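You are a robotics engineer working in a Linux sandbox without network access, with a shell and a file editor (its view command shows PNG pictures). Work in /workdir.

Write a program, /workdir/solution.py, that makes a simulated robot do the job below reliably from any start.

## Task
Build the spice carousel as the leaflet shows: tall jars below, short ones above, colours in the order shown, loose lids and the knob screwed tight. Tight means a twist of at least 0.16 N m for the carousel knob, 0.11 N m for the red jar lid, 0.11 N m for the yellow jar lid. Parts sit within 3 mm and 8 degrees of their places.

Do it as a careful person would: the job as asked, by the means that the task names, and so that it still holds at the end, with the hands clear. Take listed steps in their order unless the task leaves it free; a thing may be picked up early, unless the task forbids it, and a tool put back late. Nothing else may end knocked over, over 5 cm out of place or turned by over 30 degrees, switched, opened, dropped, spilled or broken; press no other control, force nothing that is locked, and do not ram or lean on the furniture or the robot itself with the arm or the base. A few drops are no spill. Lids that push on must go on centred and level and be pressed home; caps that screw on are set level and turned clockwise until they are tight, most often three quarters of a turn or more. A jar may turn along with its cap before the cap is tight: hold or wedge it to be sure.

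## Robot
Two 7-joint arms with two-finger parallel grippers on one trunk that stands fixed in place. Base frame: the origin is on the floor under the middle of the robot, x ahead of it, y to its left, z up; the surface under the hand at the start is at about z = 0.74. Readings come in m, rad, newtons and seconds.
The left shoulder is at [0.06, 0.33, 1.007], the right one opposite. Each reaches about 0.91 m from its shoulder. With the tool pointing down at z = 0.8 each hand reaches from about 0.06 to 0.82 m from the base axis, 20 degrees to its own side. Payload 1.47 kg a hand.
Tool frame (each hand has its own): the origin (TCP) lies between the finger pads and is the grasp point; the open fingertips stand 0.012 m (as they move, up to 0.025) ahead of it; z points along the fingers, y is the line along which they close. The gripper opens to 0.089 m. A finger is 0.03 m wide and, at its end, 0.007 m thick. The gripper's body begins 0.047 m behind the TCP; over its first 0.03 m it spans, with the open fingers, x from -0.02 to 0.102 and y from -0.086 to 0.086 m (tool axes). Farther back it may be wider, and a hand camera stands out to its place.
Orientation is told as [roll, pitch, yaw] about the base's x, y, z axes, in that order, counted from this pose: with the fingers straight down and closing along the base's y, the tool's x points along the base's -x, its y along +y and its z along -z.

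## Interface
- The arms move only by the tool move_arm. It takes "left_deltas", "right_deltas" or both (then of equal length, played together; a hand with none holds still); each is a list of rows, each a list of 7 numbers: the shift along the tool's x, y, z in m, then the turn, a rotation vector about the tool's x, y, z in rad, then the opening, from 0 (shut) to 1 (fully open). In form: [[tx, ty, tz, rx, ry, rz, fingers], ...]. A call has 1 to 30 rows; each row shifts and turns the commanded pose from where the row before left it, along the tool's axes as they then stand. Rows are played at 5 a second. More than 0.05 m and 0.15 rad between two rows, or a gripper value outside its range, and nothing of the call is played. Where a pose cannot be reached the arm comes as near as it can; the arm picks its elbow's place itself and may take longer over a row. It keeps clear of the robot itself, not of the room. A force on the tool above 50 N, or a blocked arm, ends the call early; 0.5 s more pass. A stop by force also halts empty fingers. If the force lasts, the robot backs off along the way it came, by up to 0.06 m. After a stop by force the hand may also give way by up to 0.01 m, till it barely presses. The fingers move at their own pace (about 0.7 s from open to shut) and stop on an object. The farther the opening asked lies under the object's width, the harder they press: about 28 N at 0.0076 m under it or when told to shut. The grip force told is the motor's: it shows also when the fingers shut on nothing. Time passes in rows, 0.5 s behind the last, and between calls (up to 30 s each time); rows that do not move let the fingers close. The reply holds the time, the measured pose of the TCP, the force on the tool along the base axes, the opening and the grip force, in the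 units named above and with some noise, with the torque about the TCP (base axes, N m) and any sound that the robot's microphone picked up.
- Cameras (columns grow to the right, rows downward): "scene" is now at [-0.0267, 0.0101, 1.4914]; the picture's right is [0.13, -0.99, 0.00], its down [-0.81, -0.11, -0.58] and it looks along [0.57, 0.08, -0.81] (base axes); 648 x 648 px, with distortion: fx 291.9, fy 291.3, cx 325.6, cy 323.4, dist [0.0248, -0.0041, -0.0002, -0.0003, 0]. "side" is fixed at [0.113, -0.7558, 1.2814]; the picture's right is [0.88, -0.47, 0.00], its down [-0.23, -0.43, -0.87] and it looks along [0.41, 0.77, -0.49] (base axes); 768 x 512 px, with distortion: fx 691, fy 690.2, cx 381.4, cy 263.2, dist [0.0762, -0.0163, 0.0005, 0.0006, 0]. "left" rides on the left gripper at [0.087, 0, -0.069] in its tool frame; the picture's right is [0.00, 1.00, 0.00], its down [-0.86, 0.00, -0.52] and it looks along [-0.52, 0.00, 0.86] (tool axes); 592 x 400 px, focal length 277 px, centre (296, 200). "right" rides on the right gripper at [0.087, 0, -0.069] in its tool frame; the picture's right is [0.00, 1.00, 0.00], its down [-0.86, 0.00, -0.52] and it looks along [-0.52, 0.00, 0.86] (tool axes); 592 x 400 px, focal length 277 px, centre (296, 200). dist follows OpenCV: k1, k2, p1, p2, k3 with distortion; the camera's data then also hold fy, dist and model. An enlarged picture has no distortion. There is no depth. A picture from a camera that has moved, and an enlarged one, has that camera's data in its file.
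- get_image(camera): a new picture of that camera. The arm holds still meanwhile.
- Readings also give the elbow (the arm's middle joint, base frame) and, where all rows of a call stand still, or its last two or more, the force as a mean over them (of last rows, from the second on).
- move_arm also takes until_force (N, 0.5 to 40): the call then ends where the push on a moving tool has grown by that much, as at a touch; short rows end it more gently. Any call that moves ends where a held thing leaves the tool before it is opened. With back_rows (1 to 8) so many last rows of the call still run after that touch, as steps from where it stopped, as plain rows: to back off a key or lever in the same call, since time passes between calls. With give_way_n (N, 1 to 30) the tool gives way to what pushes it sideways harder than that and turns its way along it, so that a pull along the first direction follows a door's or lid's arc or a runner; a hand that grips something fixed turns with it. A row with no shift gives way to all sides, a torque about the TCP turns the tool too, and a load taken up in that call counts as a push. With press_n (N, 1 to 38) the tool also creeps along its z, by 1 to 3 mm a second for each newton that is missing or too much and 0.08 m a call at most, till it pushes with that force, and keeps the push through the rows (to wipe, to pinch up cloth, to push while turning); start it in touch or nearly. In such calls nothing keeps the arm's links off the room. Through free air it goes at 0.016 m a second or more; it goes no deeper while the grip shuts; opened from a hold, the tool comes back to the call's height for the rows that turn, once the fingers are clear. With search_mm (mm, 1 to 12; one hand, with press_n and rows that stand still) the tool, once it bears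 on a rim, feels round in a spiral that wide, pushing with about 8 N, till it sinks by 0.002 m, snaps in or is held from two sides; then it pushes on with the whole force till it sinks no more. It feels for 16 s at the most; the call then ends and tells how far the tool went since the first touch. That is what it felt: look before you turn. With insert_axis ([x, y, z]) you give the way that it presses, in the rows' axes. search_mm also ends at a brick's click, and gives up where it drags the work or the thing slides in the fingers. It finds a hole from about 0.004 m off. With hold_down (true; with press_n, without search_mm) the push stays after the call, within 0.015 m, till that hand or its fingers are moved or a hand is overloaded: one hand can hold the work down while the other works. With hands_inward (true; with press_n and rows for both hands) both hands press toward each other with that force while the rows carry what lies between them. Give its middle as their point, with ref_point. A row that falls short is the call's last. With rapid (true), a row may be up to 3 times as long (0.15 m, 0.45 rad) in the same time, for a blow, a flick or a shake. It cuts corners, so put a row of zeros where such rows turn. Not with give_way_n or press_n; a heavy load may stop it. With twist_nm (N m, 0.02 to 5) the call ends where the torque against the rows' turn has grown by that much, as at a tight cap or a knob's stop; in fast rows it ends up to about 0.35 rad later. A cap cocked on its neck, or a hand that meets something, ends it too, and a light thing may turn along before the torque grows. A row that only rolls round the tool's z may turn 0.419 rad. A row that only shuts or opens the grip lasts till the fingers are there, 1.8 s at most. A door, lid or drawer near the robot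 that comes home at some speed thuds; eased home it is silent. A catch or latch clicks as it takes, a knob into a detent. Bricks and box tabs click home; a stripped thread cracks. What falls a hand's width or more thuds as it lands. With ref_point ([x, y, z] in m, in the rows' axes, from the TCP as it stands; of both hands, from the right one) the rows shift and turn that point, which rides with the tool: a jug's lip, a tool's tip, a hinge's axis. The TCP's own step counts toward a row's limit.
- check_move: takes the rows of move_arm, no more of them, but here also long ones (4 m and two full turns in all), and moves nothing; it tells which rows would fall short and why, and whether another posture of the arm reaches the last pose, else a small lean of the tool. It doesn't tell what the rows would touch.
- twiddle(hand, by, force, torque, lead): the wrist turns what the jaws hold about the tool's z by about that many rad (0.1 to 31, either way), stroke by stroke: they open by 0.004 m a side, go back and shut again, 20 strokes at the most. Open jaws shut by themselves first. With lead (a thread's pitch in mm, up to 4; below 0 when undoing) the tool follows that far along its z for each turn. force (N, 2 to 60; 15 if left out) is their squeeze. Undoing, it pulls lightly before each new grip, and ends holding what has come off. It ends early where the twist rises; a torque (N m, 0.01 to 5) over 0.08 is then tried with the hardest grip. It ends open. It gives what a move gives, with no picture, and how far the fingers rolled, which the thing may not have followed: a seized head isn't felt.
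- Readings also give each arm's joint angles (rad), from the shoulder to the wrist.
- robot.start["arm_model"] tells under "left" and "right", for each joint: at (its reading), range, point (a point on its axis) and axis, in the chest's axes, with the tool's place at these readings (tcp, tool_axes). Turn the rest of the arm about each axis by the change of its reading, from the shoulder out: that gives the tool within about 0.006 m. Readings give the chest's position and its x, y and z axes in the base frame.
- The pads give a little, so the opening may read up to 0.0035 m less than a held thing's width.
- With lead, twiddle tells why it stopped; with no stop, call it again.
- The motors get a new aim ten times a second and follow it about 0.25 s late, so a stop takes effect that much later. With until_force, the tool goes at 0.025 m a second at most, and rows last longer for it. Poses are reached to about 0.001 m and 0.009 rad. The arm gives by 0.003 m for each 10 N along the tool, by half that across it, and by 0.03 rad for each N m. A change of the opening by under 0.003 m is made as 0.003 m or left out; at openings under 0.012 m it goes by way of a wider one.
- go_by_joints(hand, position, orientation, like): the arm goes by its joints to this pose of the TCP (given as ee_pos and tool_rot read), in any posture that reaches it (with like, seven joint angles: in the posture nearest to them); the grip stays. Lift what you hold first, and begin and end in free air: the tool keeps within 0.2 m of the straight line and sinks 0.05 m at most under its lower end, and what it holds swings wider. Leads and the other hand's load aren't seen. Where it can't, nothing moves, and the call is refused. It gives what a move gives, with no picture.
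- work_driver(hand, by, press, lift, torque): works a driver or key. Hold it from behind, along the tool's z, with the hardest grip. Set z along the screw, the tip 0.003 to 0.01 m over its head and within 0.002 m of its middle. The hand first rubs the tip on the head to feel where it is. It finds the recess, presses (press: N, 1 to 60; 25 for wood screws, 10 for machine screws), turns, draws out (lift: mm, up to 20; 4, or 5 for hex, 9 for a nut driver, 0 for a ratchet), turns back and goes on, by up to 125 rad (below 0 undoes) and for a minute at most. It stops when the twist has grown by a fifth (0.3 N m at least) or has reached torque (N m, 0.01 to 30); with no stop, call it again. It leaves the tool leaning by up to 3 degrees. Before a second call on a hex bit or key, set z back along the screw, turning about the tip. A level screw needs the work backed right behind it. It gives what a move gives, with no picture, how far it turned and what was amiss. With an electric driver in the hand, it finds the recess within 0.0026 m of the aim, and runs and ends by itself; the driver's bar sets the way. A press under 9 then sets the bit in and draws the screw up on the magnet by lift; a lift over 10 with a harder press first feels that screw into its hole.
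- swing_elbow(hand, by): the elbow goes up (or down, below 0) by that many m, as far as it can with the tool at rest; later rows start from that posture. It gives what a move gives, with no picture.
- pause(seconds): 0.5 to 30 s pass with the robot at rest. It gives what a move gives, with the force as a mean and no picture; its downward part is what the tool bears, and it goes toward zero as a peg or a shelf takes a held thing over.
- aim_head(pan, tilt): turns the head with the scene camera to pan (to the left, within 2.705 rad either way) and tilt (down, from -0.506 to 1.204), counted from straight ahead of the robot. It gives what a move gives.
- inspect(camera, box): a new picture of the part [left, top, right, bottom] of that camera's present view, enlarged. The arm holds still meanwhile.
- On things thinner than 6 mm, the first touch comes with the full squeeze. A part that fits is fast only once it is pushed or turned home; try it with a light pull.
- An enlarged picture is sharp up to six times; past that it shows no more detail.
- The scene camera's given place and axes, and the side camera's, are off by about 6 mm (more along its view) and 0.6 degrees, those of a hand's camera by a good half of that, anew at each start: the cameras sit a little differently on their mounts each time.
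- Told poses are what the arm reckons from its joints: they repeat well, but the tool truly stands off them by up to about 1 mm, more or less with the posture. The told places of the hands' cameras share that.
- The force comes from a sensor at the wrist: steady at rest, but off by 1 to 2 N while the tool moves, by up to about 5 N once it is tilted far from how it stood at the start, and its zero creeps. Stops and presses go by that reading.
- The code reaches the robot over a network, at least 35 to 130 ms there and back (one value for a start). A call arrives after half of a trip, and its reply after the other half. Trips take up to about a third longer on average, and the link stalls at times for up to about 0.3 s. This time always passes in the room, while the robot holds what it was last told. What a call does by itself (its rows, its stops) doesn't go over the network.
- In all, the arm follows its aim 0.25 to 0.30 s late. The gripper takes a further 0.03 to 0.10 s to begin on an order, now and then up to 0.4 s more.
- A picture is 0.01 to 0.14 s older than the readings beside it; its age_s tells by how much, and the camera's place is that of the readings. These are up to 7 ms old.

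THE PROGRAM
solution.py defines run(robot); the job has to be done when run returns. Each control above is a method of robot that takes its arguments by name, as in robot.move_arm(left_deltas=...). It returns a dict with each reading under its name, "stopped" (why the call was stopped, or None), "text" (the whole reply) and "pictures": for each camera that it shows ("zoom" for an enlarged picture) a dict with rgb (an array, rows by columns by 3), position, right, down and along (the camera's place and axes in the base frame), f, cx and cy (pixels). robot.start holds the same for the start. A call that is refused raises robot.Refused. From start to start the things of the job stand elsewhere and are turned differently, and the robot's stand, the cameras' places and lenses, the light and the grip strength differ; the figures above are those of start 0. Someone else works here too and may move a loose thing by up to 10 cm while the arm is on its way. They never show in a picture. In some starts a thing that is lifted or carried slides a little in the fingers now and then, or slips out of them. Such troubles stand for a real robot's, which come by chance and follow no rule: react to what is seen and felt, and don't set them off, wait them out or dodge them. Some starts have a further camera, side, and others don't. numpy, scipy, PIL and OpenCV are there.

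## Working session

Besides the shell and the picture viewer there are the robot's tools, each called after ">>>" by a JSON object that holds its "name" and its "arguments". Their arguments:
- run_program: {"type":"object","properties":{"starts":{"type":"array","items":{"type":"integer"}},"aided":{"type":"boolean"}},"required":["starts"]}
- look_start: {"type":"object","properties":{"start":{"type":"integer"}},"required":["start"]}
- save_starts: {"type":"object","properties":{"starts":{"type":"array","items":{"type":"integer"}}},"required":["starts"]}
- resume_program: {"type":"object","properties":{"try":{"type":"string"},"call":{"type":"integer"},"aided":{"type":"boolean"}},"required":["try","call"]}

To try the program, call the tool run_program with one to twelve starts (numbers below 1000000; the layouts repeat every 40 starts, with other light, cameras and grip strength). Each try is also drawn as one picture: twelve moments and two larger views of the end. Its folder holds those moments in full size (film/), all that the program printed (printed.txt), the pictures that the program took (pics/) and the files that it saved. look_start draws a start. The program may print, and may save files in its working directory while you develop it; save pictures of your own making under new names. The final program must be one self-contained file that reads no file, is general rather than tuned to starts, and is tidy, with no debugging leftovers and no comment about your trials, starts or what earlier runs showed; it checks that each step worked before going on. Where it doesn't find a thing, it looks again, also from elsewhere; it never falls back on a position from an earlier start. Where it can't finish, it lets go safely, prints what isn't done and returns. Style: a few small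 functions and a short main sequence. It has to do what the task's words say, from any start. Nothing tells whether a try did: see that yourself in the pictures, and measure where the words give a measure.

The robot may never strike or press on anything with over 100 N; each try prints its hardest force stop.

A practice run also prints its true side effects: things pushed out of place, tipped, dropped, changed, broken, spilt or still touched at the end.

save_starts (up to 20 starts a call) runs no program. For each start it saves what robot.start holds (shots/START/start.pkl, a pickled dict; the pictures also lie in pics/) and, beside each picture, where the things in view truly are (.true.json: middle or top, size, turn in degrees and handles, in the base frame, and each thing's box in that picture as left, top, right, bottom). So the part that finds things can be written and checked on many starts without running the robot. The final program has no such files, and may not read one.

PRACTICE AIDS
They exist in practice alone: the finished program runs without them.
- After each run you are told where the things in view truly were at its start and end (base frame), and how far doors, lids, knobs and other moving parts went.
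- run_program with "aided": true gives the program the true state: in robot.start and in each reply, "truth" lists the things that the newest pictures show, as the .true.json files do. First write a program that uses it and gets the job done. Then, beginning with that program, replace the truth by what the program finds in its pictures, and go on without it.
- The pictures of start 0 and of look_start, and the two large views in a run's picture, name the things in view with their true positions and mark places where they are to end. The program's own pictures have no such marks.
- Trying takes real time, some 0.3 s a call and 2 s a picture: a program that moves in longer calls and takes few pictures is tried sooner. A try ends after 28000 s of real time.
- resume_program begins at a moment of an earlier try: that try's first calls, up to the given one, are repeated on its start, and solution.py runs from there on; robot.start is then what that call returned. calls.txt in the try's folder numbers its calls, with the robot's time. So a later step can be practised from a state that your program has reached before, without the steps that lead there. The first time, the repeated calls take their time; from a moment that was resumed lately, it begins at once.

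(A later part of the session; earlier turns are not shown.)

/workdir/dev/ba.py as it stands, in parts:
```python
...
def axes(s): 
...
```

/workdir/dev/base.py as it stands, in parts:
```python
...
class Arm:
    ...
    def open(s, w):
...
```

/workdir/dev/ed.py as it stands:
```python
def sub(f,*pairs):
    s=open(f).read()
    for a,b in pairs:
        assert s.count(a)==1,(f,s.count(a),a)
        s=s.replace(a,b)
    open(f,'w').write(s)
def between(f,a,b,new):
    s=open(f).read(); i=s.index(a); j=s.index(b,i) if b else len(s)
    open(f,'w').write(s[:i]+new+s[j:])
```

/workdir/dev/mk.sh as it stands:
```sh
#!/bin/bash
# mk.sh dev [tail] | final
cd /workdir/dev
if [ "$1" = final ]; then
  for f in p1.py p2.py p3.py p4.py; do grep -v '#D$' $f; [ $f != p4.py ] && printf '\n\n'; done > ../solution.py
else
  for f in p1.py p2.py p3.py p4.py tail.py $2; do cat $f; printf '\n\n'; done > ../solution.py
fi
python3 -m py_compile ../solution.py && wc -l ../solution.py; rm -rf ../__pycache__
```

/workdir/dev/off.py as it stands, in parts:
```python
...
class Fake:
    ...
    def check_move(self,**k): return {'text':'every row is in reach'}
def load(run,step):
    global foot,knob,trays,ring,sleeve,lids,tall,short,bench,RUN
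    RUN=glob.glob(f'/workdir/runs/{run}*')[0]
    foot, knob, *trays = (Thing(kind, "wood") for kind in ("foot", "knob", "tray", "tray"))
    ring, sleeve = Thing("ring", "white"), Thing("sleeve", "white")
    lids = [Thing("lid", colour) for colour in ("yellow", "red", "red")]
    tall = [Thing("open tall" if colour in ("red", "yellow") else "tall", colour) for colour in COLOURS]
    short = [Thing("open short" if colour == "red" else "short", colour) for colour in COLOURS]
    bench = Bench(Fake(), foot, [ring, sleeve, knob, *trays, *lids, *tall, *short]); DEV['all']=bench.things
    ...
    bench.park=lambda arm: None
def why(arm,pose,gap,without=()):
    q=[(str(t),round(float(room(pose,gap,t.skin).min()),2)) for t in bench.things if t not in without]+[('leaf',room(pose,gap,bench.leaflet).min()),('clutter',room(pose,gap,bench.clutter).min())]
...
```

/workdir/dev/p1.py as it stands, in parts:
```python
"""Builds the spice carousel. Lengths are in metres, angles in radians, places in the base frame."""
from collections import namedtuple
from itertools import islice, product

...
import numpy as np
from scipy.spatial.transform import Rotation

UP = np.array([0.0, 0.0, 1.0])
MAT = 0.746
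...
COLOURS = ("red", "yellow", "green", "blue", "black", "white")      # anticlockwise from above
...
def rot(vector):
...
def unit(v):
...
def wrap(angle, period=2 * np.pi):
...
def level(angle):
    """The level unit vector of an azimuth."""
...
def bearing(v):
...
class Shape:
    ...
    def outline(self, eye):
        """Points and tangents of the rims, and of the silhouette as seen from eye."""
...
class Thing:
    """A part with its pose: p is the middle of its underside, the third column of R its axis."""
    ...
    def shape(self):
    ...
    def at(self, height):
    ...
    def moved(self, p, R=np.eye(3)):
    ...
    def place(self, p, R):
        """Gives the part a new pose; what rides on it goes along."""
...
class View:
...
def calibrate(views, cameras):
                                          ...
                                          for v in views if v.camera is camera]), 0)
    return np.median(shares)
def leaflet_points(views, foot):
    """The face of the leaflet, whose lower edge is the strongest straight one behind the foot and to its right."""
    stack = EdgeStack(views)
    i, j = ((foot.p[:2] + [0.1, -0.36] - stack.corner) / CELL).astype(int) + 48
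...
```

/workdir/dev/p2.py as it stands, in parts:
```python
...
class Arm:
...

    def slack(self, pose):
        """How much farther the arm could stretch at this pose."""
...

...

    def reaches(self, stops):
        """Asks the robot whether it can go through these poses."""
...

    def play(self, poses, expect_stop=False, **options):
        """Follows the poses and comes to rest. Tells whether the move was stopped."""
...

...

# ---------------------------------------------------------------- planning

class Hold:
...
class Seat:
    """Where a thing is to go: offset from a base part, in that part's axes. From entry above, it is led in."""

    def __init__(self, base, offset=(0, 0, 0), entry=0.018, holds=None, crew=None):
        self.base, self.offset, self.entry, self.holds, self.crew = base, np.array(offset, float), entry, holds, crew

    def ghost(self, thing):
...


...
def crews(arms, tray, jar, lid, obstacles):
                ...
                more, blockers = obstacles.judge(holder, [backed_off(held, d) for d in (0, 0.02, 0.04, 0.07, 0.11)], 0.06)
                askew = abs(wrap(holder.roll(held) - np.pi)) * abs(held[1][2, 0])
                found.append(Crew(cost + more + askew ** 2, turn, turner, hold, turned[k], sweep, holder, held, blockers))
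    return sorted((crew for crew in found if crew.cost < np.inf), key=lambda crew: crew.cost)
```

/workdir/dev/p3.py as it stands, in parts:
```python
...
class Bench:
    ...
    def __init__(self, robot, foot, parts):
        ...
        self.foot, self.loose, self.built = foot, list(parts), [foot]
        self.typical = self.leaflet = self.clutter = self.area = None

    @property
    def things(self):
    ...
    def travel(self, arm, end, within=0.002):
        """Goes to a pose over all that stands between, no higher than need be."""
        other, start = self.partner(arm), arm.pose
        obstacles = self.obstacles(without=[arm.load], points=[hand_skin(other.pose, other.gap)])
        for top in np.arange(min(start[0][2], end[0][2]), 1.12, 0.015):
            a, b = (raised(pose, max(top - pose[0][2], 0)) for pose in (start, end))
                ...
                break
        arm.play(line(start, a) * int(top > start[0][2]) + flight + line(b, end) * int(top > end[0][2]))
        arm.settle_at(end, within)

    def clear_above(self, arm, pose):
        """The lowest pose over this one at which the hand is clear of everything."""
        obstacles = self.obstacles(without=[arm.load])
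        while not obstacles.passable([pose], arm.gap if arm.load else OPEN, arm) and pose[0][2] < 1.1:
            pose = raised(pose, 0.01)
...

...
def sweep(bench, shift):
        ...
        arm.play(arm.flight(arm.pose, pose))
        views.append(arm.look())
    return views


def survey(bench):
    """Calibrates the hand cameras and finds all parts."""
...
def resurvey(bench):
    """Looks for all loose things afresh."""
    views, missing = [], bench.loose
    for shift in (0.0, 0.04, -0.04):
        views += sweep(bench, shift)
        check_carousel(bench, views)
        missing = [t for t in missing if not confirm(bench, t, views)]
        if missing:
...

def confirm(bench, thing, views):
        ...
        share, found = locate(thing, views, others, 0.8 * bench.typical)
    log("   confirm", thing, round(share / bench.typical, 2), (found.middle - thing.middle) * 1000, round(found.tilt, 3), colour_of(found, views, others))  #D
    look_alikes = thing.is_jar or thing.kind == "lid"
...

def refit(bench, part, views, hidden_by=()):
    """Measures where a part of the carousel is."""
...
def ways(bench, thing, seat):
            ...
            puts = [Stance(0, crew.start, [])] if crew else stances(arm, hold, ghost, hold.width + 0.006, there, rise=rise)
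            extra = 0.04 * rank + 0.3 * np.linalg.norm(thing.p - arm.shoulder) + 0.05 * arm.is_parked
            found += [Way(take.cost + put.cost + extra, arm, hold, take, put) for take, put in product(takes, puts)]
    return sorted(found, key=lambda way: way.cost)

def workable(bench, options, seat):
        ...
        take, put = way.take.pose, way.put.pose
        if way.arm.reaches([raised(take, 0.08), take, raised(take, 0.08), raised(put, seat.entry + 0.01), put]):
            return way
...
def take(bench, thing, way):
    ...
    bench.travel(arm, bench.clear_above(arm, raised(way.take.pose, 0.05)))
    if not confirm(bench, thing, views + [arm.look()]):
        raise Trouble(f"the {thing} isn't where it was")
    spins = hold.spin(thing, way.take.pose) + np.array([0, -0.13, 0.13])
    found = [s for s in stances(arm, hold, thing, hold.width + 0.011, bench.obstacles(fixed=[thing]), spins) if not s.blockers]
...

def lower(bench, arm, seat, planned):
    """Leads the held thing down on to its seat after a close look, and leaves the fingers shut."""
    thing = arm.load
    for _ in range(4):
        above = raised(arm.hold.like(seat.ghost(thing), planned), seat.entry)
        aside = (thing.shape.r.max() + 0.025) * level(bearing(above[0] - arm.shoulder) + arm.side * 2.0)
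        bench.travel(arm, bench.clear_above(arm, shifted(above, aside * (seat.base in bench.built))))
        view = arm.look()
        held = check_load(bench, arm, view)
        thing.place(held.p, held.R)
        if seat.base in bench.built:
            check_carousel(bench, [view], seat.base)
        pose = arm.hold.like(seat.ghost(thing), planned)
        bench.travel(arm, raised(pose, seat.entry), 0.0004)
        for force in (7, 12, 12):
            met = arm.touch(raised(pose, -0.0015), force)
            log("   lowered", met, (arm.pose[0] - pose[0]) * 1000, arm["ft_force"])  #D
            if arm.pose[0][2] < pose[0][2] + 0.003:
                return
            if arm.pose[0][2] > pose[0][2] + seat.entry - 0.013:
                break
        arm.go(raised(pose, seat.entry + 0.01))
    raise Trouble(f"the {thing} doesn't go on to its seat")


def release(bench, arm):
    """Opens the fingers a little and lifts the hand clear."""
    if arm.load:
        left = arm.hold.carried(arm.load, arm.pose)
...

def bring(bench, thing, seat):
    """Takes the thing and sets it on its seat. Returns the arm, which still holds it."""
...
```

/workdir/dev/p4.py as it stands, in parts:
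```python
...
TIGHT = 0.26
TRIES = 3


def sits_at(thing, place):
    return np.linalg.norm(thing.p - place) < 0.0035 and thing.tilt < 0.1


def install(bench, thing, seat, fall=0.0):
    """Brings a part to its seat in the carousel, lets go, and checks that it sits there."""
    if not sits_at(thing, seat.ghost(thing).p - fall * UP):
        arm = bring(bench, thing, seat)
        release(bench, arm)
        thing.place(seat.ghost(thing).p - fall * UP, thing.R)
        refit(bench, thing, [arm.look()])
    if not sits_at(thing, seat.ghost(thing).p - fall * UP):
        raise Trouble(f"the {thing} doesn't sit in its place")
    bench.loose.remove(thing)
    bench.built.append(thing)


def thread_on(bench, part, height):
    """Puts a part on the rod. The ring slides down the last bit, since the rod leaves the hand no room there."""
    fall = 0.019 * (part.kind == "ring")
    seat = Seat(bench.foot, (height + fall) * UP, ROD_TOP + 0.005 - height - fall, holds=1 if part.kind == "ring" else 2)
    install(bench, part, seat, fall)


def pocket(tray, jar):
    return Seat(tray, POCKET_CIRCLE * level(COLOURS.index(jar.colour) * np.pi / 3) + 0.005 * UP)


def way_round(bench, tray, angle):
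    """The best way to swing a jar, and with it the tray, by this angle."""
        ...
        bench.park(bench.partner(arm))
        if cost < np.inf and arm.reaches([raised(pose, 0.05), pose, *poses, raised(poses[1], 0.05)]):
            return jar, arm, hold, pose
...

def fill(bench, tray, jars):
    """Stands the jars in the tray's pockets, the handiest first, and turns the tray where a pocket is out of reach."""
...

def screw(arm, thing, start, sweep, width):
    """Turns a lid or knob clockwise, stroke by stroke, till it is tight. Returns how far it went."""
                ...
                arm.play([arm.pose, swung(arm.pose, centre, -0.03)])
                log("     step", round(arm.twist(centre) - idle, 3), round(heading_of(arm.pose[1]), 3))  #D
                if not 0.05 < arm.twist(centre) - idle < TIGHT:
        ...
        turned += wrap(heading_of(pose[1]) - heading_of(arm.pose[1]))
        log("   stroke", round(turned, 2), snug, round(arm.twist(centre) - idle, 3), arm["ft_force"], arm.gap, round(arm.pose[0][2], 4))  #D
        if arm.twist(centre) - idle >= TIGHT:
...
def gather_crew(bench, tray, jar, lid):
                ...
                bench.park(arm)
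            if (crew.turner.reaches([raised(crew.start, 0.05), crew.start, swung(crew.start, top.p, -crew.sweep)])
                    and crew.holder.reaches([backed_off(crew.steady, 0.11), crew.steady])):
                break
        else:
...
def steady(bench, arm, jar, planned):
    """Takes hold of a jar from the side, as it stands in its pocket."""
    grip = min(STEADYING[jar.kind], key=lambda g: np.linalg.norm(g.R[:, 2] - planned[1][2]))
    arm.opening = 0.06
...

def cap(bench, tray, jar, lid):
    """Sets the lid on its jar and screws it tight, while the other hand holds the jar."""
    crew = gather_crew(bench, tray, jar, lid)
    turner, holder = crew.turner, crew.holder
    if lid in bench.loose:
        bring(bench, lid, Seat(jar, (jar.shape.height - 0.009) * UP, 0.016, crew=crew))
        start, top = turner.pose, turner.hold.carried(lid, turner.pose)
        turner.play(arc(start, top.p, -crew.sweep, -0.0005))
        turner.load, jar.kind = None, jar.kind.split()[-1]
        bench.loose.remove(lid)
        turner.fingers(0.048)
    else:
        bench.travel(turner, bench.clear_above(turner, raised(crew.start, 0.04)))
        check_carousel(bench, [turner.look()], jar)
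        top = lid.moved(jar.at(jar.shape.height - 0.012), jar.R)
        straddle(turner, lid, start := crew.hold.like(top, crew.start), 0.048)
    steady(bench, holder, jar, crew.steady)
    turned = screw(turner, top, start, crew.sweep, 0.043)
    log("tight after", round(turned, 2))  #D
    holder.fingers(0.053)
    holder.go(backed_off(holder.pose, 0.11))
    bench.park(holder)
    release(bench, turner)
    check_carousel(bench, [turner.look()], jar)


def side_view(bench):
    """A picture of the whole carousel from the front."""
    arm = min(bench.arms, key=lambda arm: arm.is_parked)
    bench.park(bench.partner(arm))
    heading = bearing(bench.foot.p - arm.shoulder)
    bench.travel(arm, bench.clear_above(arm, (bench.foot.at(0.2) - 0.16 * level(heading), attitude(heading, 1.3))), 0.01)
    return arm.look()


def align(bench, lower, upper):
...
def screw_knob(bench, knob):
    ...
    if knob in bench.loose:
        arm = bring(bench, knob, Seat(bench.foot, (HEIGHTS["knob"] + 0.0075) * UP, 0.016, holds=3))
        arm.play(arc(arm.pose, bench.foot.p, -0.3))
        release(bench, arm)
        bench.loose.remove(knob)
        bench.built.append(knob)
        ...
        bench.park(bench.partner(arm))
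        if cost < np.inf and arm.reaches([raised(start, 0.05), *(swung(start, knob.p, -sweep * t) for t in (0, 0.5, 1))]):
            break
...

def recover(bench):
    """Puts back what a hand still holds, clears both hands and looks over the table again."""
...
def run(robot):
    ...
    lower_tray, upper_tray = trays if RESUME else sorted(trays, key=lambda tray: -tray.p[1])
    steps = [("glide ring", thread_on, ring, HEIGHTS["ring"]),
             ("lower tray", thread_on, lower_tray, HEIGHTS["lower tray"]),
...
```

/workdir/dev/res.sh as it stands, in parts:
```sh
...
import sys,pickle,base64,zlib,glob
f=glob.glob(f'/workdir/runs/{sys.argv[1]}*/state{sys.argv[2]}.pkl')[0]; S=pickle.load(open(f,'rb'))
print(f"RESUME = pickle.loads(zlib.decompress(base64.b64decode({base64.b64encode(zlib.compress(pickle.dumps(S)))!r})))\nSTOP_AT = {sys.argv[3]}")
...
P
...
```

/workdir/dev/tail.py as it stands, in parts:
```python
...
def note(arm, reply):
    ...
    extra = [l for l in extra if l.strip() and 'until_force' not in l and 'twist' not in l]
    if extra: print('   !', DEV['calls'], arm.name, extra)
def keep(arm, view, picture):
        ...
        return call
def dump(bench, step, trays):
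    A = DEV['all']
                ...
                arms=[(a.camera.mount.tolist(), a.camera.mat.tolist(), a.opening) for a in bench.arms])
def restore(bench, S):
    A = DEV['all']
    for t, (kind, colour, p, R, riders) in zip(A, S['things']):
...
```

```bash
cd /workdir/dev; python3 - <<'P'
from ed import *
sub('p1.py',("from itertools import islice, product","from itertools import accumulate, islice, product"),
 ("    return np.median(shares)\ndef leaflet_points","    return np.median(shares)\n\n\ndef leaflet_points"),
 ("from scipy.spatial.transform import Rotation","from scipy.spatial.distance import cdist\nfrom scipy.spatial.transform import Rotation"),
 ("from collections import namedtuple","from collections import Counter, namedtuple"))
between('p2.py','    def reaches(self, stops):','    def play(','')
sub('p2.py',('''    def slack(self, pose):''','''    def bones(self, pose):
        """Points along the forearm and the wrist, with the elbow as high as it goes."""
        wrist = self.wrist(pose)
        way, reach = unit(wrist - self.shoulder), min(np.linalg.norm(wrist - self.shoulder), 0.648)
        along = (reach ** 2 + 0.2977 ** 2 - 0.3512 ** 2) / (2 * reach)
        elbow = self.shoulder + along * way + np.sqrt(0.2977 ** 2 - along ** 2) * unit(UP - way[2] * way)
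        joints = [elbow, wrist, backed_off(pose, 0.2467)[0], backed_off(pose, 0.13)[0]]
        return np.vstack([np.linspace(a, b, n) for a, b, n in zip(joints, joints[1:], (12, 4, 5))])

    @property
    def skin(self):
        """Points on the hand and the forearm as they stand."""
        rings = self.bones(self.pose)[:, None] + 0.05 * np.vstack([np.eye(3), -np.eye(3)])
        return np.vstack([hand_skin(self.pose, self.gap), *rings])

    def slack(self, pose):'''),
('''# ---------------------------------------------------------------- planning
''','''def can_follow(*routes):
    """Asks the robot whether the arms can go through their stops, one arm after the other."""
    legs = [(arm, arm.flight(a, b)) for arm, stops in routes for a, b in zip([arm.pose, *stops], stops)]
    skip = sum(len(leg) for _, leg in legs) // (30 - len(legs)) + 1
    steps, rows = [(arm, pose) for arm, leg in legs for pose in leg[::-skip][::-1]], {}
    for arm, _ in routes:
        poses = accumulate(steps, lambda last, step: step[1] if step[0] is arm else last, initial=arm.pose)
        rows[f"{arm.name}_deltas"] = arm.rows(list(poses)[1:])
    try:
        text = arm.robot.check_move(**rows)["text"]
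    except arm.robot.Refused:
        log("   check refused")  #D
        return False
    if "every row is in reach" not in text or "fall short" in text: log("   check:", text[:200])  #D
    return "fall short" not in text


# ---------------------------------------------------------------- planning
'''),
('''    """Where a thing is to go: offset from a base part, in that part's axes. From entry above, it is led in."""

    def __init__(self, base, offset=(0, 0, 0), entry=0.018, holds=None, crew=None):
        self.base, self.offset, self.entry, self.holds, self.crew = base, np.array(offset, float), entry, holds, crew
''','''    """Where a thing is to go: offset from a base part, in that part's axes, and by depth below the mouth of the fit."""

    def __init__(self, base, offset=(0, 0, 0), depth=0.009, holds=None, crew=None):
        self.base, self.offset, self.holds, self.crew = base, np.array(offset, float), holds, crew
        self.depth, self.entry = depth, depth + 0.007
'''),
('''                askew = abs(wrap(holder.roll(held) - np.pi)) * abs(held[1][2, 0])
                found.append(Crew(cost + more + askew ** 2, turn, turner, hold, turned[k], sweep, holder, held, blockers))''',
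'''                askew = abs(wrap(holder.roll(held) - np.pi)) * abs(held[1][2, 0])
                apart = min(cdist(holder.bones(held), turner.bones(turned[k - n])).min() for n in (0, round(sweep / SPINS[1])))
                cost += more + askew ** 2 + 30 * max(0.15 - apart, 0)
                found.append(Crew(cost, turn, turner, hold, turned[k], sweep, holder, held, blockers))'''))

sub('p3.py',
('''        self.typical = self.leaflet = self.clutter = self.area = None
''','''        self.typical = self.leaflet = self.clutter = self.area = None
        self.tried = Counter()
'''),
('''        other, start = self.partner(arm), arm.pose
        obstacles = self.obstacles(without=[arm.load], points=[hand_skin(other.pose, other.gap)])
''','''        start, obstacles = arm.pose, self.obstacles(without=[arm.load], points=[self.partner(arm).skin])
'''),
('''        arm.play(line(start, a) * int(top > start[0][2]) + flight + line(b, end) * int(top > end[0][2]))
        arm.settle_at(end, within)
''','''        arm.play(line(start, a) * int(top > start[0][2]) + flight)
        if top > end[0][2]:
            arm.settle_at(b, 0.005)
        arm.settle_at(end, within)
'''),
('''        obstacles = self.obstacles(without=[arm.load])
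        while''','''        obstacles = self.obstacles(without=[arm.load], points=[self.partner(arm).skin])
        while'''),
('''    views, missing = [], bench.loose
    for shift''','''    views, missing = [], bench.loose
    log("resurvey")  #D
    for arm in bench.arms:
        bench.park(arm)
    for shift'''),
('''    log("   confirm", thing,''','''    if share < 0.7 * bench.typical or np.linalg.norm(found.middle - thing.middle) > 0.002: log("   confirm", thing,'''),
('''def refit(bench''','''def strayed(bench, view):
    """Whether a loose thing that should be in plain view is gone from its place."""
    for thing in bench.loose:
        others = [t for t in bench.things if t is not thing]
        if view.shows(thing.skin).all() and len(thing.outline(view.p, others)[0]) > 0.8 * len(thing.outline(view.p)[0]):
            share = fit([thing.moved(thing.p, thing.R)], [view], STANDING, others, (0.004, 0.0015))[0] / bench.typical
            if share < 0.55: log("   strayed?", thing, round(share, 2), round(np.linalg.norm(thing.p - view.p), 2))  #D
            if share < 0.3:
                return True
    return False


def refit(bench'''),
('''0.05 * arm.is_parked
''','''0.05 * arm.is_parked
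            extra += 0.5 * bench.tried[thing, seat.base, arm, hold]
'''),
("if way.arm.reaches([raised(take, 0.08), take, raised(take, 0.08), raised(put, seat.entry + 0.01), put]):",
 "if can_follow((way.arm, [raised(take, 0.08), take, raised(take, 0.08), raised(put, seat.entry + 0.01), put])):"),
('''    if not confirm(bench, thing, views + [arm.look()]):
        raise Trouble(f"the {thing} isn't where it was")
''','''    views.append(arm.look())
    if not confirm(bench, thing, views) or strayed(bench, views[-1]):
        resurvey(bench)
        return False
'''))
between('p3.py','def lower(','def release(','''def lower(bench, arm, seat, planned):
    """Leads the held thing down on to its seat after a close look, and leaves the fingers shut."""
    thing = arm.load
    for _ in range(4):
        above = raised(arm.hold.like(seat.ghost(thing), planned), seat.entry)
        aside = (thing.shape.r.max() + 0.025) * level(bearing(above[0] - arm.shoulder) + arm.side * 2.0)
        bench.travel(arm, bench.clear_above(arm, shifted(above, aside * (seat.base in bench.built))))
        view = arm.look()
        held = check_load(bench, arm, view)
        thing.place(held.p, held.R)
        if seat.base in bench.built:
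            check_carousel(bench, [view], seat.base)
        pose = arm.hold.like(seat.ghost(thing), planned)
        bench.travel(arm, raised(pose, seat.entry), 0.0004)
        for force in (7, 12, 12):
            met = arm.touch(raised(pose, -0.0015), force)
            log("   lowered", met, (arm.pose[0] - pose[0]) * 1000, arm["ft_force"])  #D
            if not 0.003 < (short := arm.pose[0][2] - pose[0][2]) < seat.depth - 0.003:
                break
        lowest = arm.pose
        if short < min(0.006, seat.depth - 0.003):
            return
        if arm.touch(raised(pose, seat.entry + 0.01), 10):        # it has caught already
            return arm.go(lowest)
    raise Trouble(f"the {thing} doesn't go on to its seat")


''')
between('p3.py','def bring(',None,'''def fetch(bench, thing, seat):
    """Takes the thing up in a way that leads on to its seat, and returns that way."""
    for _ in range(5):
        way = prepare(bench, thing, seat)
        bench.tried[thing, seat.base, way.arm, way.hold] += 1
        if take(bench, thing, way):
            return way
    raise Trouble(f"can't get hold of the {thing}")
''')

between('p4.py','def sits_at(','def pocket(','''def sits_at(thing, place):
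    return np.linalg.norm(thing.p - place) < 0.005 and thing.tilt < 0.15


def install(bench, thing, seat, fall=0.0):
    """Brings a part to its seat in the carousel, lets go, and checks that it sits there."""
    if not sits_at(thing, seat.ghost(thing).p - fall * UP):
        way = fetch(bench, thing, seat)
        lower(bench, way.arm, seat, way.put.pose)
        release(bench, way.arm)
        view = way.arm.look()
        if thing.is_jar:
            check_carousel(bench, [view])
        thing.place(seat.ghost(thing).p - fall * UP, thing.R)
        refit(bench, thing, [view])
    if not sits_at(thing, seat.ghost(thing).p - fall * UP):
        raise Trouble(f"the {thing} doesn't sit in its place")
    bench.loose.remove(thing)
    bench.built.append(thing)


def thread_on(bench, part, height):
    """Puts a part on the rod. The ring slides down the last bit, since the rod leaves the hand no room there."""
    fall = 0.019 * (part.kind == "ring")
    seat = Seat(bench.foot, (height + fall) * UP, ROD_TOP - height - fall, holds=1 if part.kind == "ring" else 2)
    install(bench, part, seat, fall)


''')
sub('p4.py',("arm.reaches([raised(pose, 0.05), pose, *poses, raised(poses[1], 0.05)])","can_follow((arm, [raised(pose, 0.05), pose, *poses, raised(poses[1], 0.05)]))"),
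("arm.reaches([raised(start, 0.05), *(swung(start, knob.p, -sweep * t) for t in (0, 0.5, 1))])","can_follow((arm, [raised(start, 0.05), *(swung(start, knob.p, -sweep * t) for t in (0, 0.5, 1))]))"),
('''            if (crew.turner.reaches([raised(crew.start, 0.05), crew.start, swung(crew.start, top.p, -crew.sweep)])
                    and crew.holder.reaches([backed_off(crew.steady, 0.11), crew.steady])):
''','''            stroke = [raised(crew.start, 0.06), crew.start, swung(crew.start, crew.start[0], -crew.sweep)]
            if can_follow((crew.holder, [backed_off(crew.steady, 0.11), crew.steady]), (crew.turner, stroke)):
'''),
('''        arm = bring(bench, knob, Seat(bench.foot, (HEIGHTS["knob"] + 0.0075) * UP, 0.016, holds=3))
        arm.play(arc(arm.pose, bench.foot.p, -0.3))
        release(bench, arm)
''','''        way = fetch(bench, knob, seat := Seat(bench.foot, (HEIGHTS["knob"] + 0.0075) * UP, 0.0075, holds=3))
        lower(bench, way.arm, seat, way.put.pose)
        way.arm.play(arc(way.arm.pose, bench.foot.p, -0.3))
        release(bench, way.arm)
'''),
('''        log("   stroke", round''','''        if snug or abs(arm["ft_force"]).max() > 5: log("   stroke", round'''),
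('''round(arm.twist(centre) - idle, 3), round(heading_of(arm.pose[1]), 3))  #D''','''round(arm.twist(centre) - idle, 3), round(heading_of(arm.pose[1]), 3)) if 0 else 0  #D'''),
("TRIES = 3","TRIES = 4"),
('''    steps = [("glide''','''    if not RESUME:  #D
     lids[1:] = sorted(lids[1:], key=lambda lid: -lid.p[1])
    steps = [("glide'''))
between('p4.py','def cap(','def side_view(','''def cap(bench, tray, jar, lid):
    """Sets the lid on its jar and screws it tight, while the other hand holds the jar."""
    crew = gather_crew(bench, tray, jar, lid)
    turner, holder = crew.turner, crew.holder
    seat = Seat(jar, (jar.shape.height - 0.009) * UP, crew=crew)
    if lid in bench.loose:
        fetch(bench, lid, seat)
    bench.park(turner)
    try:
        steady(bench, holder, jar, crew.steady)
        if lid in bench.loose:
            lower(bench, turner, seat, crew.start)
            start, top = turner.pose, turner.hold.carried(lid, turner.pose)
            turner.load, jar.kind = None, jar.kind.split()[-1]
            bench.loose.remove(lid)
            turner.play(arc(start, top.p, -crew.sweep, -0.0005))
        else:
            bench.travel(turner, bench.clear_above(turner, raised(crew.start, 0.04)))
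            check_carousel(bench, [turner.look()], jar)
            top = lid.moved(jar.at(jar.shape.height - 0.012), jar.R)
            straddle(turner, lid, start := crew.hold.like(top, crew.start), 0.048)
        turned = screw(turner, top, start, crew.sweep, 0.043)
        log("tight after", round(turned, 2))  #D
    finally:
        if not turner.load:
            release(bench, turner)
        bench.park(turner)
        if np.linalg.norm(holder.pose[0] - jar.middle) < 0.08:
            holder.fingers(0.053)
            holder.go(backed_off(holder.pose, 0.11))
    check_carousel(bench, [holder.look()], jar)
    bench.park(holder)


''')
sub('p4.py',("STEADYING[jar.kind], key","STEADYING[jar.kind.split()[-1]], key"))
sub('tail.py',('''    if extra: print(''','''    open('joints.txt', 'a').write(f"{DEV['calls']} " + ' '.join(f'{x:.3f}' for n in ('left', 'right') for k in ('joint angles', 'ee_pos', 'tool_rot', 'elbow') for x in reply[f'{n}_{k}']) + f" {arm.name == 'right':d} {int(any('other arm' in l for l in extra))}\\n")
    extra = [l[l.find('(row'):] if 'out of reach' in l else l for l in extra]
    if extra: print('''),
("def restore(bench, S):","def restore(bench, S):\n    bench.lidorder = S.get('lidorder')"))
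P
grep -n "reaches\|bring(" p*.py; sed -n '/^def run/,$p' p4.py | head -14
```

```text
def run(robot):
    foot, knob, *trays = (Thing(kind, "wood") for kind in ("foot", "knob", "tray", "tray"))
    ring, sleeve = Thing("ring", "white"), Thing("sleeve", "white")
    lids = [Thing("lid", colour) for colour in ("yellow", "red", "red")]
    tall = [Thing("open tall" if colour in ("red", "yellow") else "tall", colour) for colour in COLOURS]
    short = [Thing("open short" if colour == "red" else "short", colour) for colour in COLOURS]
    bench = Bench(robot, foot, [ring, sleeve, knob, *trays, *lids, *tall, *short])
    if not resumed(bench, trays):  #D
     if not attempt(bench, survey):
        return print("Not done: the carousel isn't begun.")
    lower_tray, upper_tray = trays if RESUME else sorted(trays, key=lambda tray: -tray.p[1])
    if not RESUME:  #D
     lids[1:] = sorted(lids[1:], key=lambda lid: -lid.p[1])
    steps = [("glide ring", thread_on, ring, HEIGHTS["ring"]),
```

```bash
cd /workdir/dev; python3 - <<'P'
from ed import *
between('p4.py','def fill(','def screw(','''def add_jar(bench, tray, jars):
    """Stands the handiest of the jars in its pocket, and turns the tray first if no pocket is in easy reach."""
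    def cost(jar):
        seated = sits_at(jar, pocket(tray, jar).ghost(jar).p)
        return -1 if seated else min([way.cost for way in ways(bench, jar, pocket(tray, jar))], default=np.inf)

    def turn_to_front(jar):
        return wrap(bearing([0.06, 0.2 * np.sign(jar.p[1]), 0] - tray.p) - bearing(pocket(tray, jar).ghost(jar).p - tray.p))

    waiting = [jar for jar in jars if jar in bench.loose]
    if not tray.riders and not any(cost(jar) < 0 for jar in waiting if jar.p[2] > tray.p[2]):
        first = min(waiting, key=lambda jar: jar.tilt)
        tray.place(tray.p, tray.R @ rot(round(turn_to_front(first) / (np.pi / 3)) * np.pi / 3 * UP))
    costs = {jar: cost(jar) for jar in waiting}
    jar = min(waiting, key=costs.get)
    log("costs", *(f"{j.colour} {c:.2f}" for j, c in costs.items()))  #D
    if costs[jar] > 1.5 and tray.riders:
        jar = min(waiting, key=lambda jar: abs(turn_to_front(jar)))
        turn_tray(bench, tray, turn_to_front(jar), 0.4)
    install(bench, jar, pocket(tray, jar))
    jar.R = tray.R
    tray.riders.append(jar)


''')
between('p4.py','def recover(',None,'''def let_go(bench):
    """Puts back what a hand still holds, and takes both hands out of the way."""
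    for arm in sorted(bench.arms, key=lambda arm: arm.load is not None):
        if arm.load and arm.gap > arm.hold.width - 0.005:
            arm.go(bench.clear_above(arm, arm.pose))
            bench.travel(arm, raised(arm.origin, 0.03))
            arm.touch(arm.origin)
        if arm.load or not arm.is_parked:
            release(bench, arm)
        bench.park(arm)


def attempt(bench, step, *parts):
    """Does a step. If something goes wrong, it clears the hands, looks over the table and starts afresh."""
    for tries in range(TRIES):
        try:
            if tries:
                let_go(bench)
                resurvey(bench)
            step(bench, *parts)
            return True
        except Trouble as trouble:
            print(f"Trouble: {trouble}")
    return False


def kit():
    """The loose parts that the leaflet lists."""
    return ([Thing(kind, "wood") for kind in ("knob", "tray", "tray")] + [Thing("ring", "white"), Thing("sleeve", "white")]
            + [Thing("lid", colour) for colour in ("yellow", "red", "red")]
            + [Thing("open tall" if colour in ("red", "yellow") else "tall", colour) for colour in COLOURS]
            + [Thing("open short" if colour == "red" else "short", colour) for colour in COLOURS])


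def leaflet_steps(bench):
    """The steps in the leaflet's order: each a name, a function and its parts."""
    def parts(name):
        return sorted((t for t in bench.loose if name in str(t)), key=lambda t: -t.p[1])

    lower_tray, upper_tray = parts("tray")
    return [("glide ring", thread_on, *parts("ring"), HEIGHTS["ring"]),
            ("lower tray", thread_on, lower_tray, HEIGHTS["lower tray"]),
            *[("tall jars", add_jar, lower_tray, parts("tall"))] * 6,
            ("yellow lid", cap, lower_tray, *parts("yellow open"), *parts("yellow lid")),
            ("tall red jar's lid", cap, lower_tray, *parts("red open tall"), parts("red lid")[0]),
            ("sleeve", thread_on, *parts("sleeve"), HEIGHTS["sleeve"]),
            ("upper tray", thread_on, upper_tray, HEIGHTS["upper tray"]),
            *[("short jars", add_jar, upper_tray, parts("short"))] * 6,
            ("short red jar's lid", cap, upper_tray, *parts("red open short"), parts("red lid")[1]),
            ("colours over each other", align, lower_tray, upper_tray),
            ("knob", screw_knob, *parts("knob")),
            ("last check of the colours", align, lower_tray, upper_tray)]


def run(robot):
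    bench = Bench(robot, Thing("foot", "wood"), kit())
    try:
        survey(bench)
    except Trouble as trouble:
        return print(f"Not done: nothing is built, since {trouble}")
    steps = leaflet_steps(bench)
    while steps and attempt(bench, *steps[0][1:]):
        steps.pop(0)
    attempt(bench, let_go)
    if steps:
        print("Not done:", ", ".join(dict.fromkeys(name for name, *_ in steps)))
''')
between('tail.py','def dump(',None,'''def dump(bench):
    A = DEV['all']
    return dict(calls=DEV['calls'], things=[(t.kind, t.colour, t.p.tolist(), t.R.tolist(), [A.index(r) for r in t.riders]) for t in A],
                loose=[A.index(t) for t in bench.loose], built=[A.index(t) for t in bench.built], typical=float(bench.typical),
                leaflet=bench.leaflet.tolist(), edge=float(bench.clutter[0, 1]), area=bench.area.tolist(), readings={k: v for k, v in bench.arms[0].readings.items() if k.startswith(('left_', 'right_'))},
                arms=[(a.camera.mount.tolist(), a.camera.mat.tolist(), a.opening) for a in bench.arms])
def restore(bench, S):
    A = DEV['all']
    for t, (kind, colour, p, R, riders) in zip(A, S['things']):
        t.kind, t.p, t.R, t.riders = kind, np.array(p), np.array(R), [A[i] for i in riders]
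    bench.loose, bench.built, bench.typical = [A[i] for i in S['loose']], [A[i] for i in S['built']], S['typical']
    bench.leaflet, bench.area = np.array(S['leaflet']), np.float32(S['area'])
    bench.clutter = np.mgrid[0.3:0.9:0.012, 0:0.25:0.012, 0:1].reshape(3, -1).T + [0, S['edge'], MAT + 0.04]
    bench.arms[0].readings.update(S['readings']); DEV['calls'] = S['calls']
    for a, (m, c, o) in zip(bench.arms, S['arms']): a.camera.mount, a.camera.mat, a.opening = np.array(m), np.array(c), o
def begin(robot, S):
    bench = Bench(Counted(robot), Thing("foot", "wood"), kit()); DEV['all'] = bench.things
    if S: restore(bench, S['first'])
    else: survey(bench)
    first, steps = dump(bench), leaflet_steps(bench)
    if S: restore(bench, S)
    return bench, first, steps
def run(robot):
    import io, contextlib, traceback, sys
    class Tee:
        def __init__(s, o): s.o, s.t = o, []
        def write(s, x): s.t.append(x); s.o.write(x)
        def flush(s): s.o.flush()
    sys.stdout = tee = Tee(sys.stdout)
    i, end = -1, 'DONE'
    try:
        bench, first, steps = begin(robot, RESUME)
        for i, (name, *step) in enumerate(steps):
            if RESUME and i < RESUME['step'] or i >= STOP_AT: continue
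            print(f"== {i} {name} call {DEV['calls']} clock {bench.arms[0].readings.get('clock')} real {time.time() - DEV['t0']:.0f}")
            pickle.dump(dict(dump(bench), step=i, first=first), open(f'state{i}.pkl', 'wb'))
            if not attempt(bench, *step):
                end = f'FAILED {i} {name}'; break
        attempt(bench, let_go)
        pickle.dump(dict(dump(bench), step=99, first=first), open('state99.pkl', 'wb'))
    except Exception:
        traceback.print_exc(file=sys.stdout); end = f'CRASH {i}'
    text = ''.join(tee.t); sys.stdout = tee.o
    print(('\\n' + ' ' * 99) * 20); print(end, 'troubles', text.count('Trouble:'), 'resurveys', text.count('resurvey'))
''')
between('off.py','def load(','def why(','''def load(run,step):
    global RUN
    RUN=glob.glob(f'/workdir/runs/{run}')[0]
    bench,first,steps=begin(Fake(),pickle.load(open(f'{RUN}/state{step}.pkl','rb'))); globals()['bench']=bench
    bench.park=lambda arm: None
    return bench,steps
def find(name): return [t for t in bench.things if name in str(t)]
''')
P
sed -i 's/{sys.argv\[1\]}\*\/state/{sys.argv[1]}\/state/' res.sh; ./mk.sh dev
cat > lg.sh <<'E'
#!/bin/bash
# lg.sh RUN : troubles of all tries of a run, with context
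for d in /workdir/runs/$1_*; do echo "#### $(basename $d) $(tail -1 $d/printed.txt)"; grep -B${2:-2} -E "^Trouble|Traceback|Error|resurvey$" $d/printed.txt | grep -v '^--' | cut -c1-${3:-170} | uniq | head -${4:-24}; done
E
chmod +x lg.sh
```

```text
1582 ../solution.py
```

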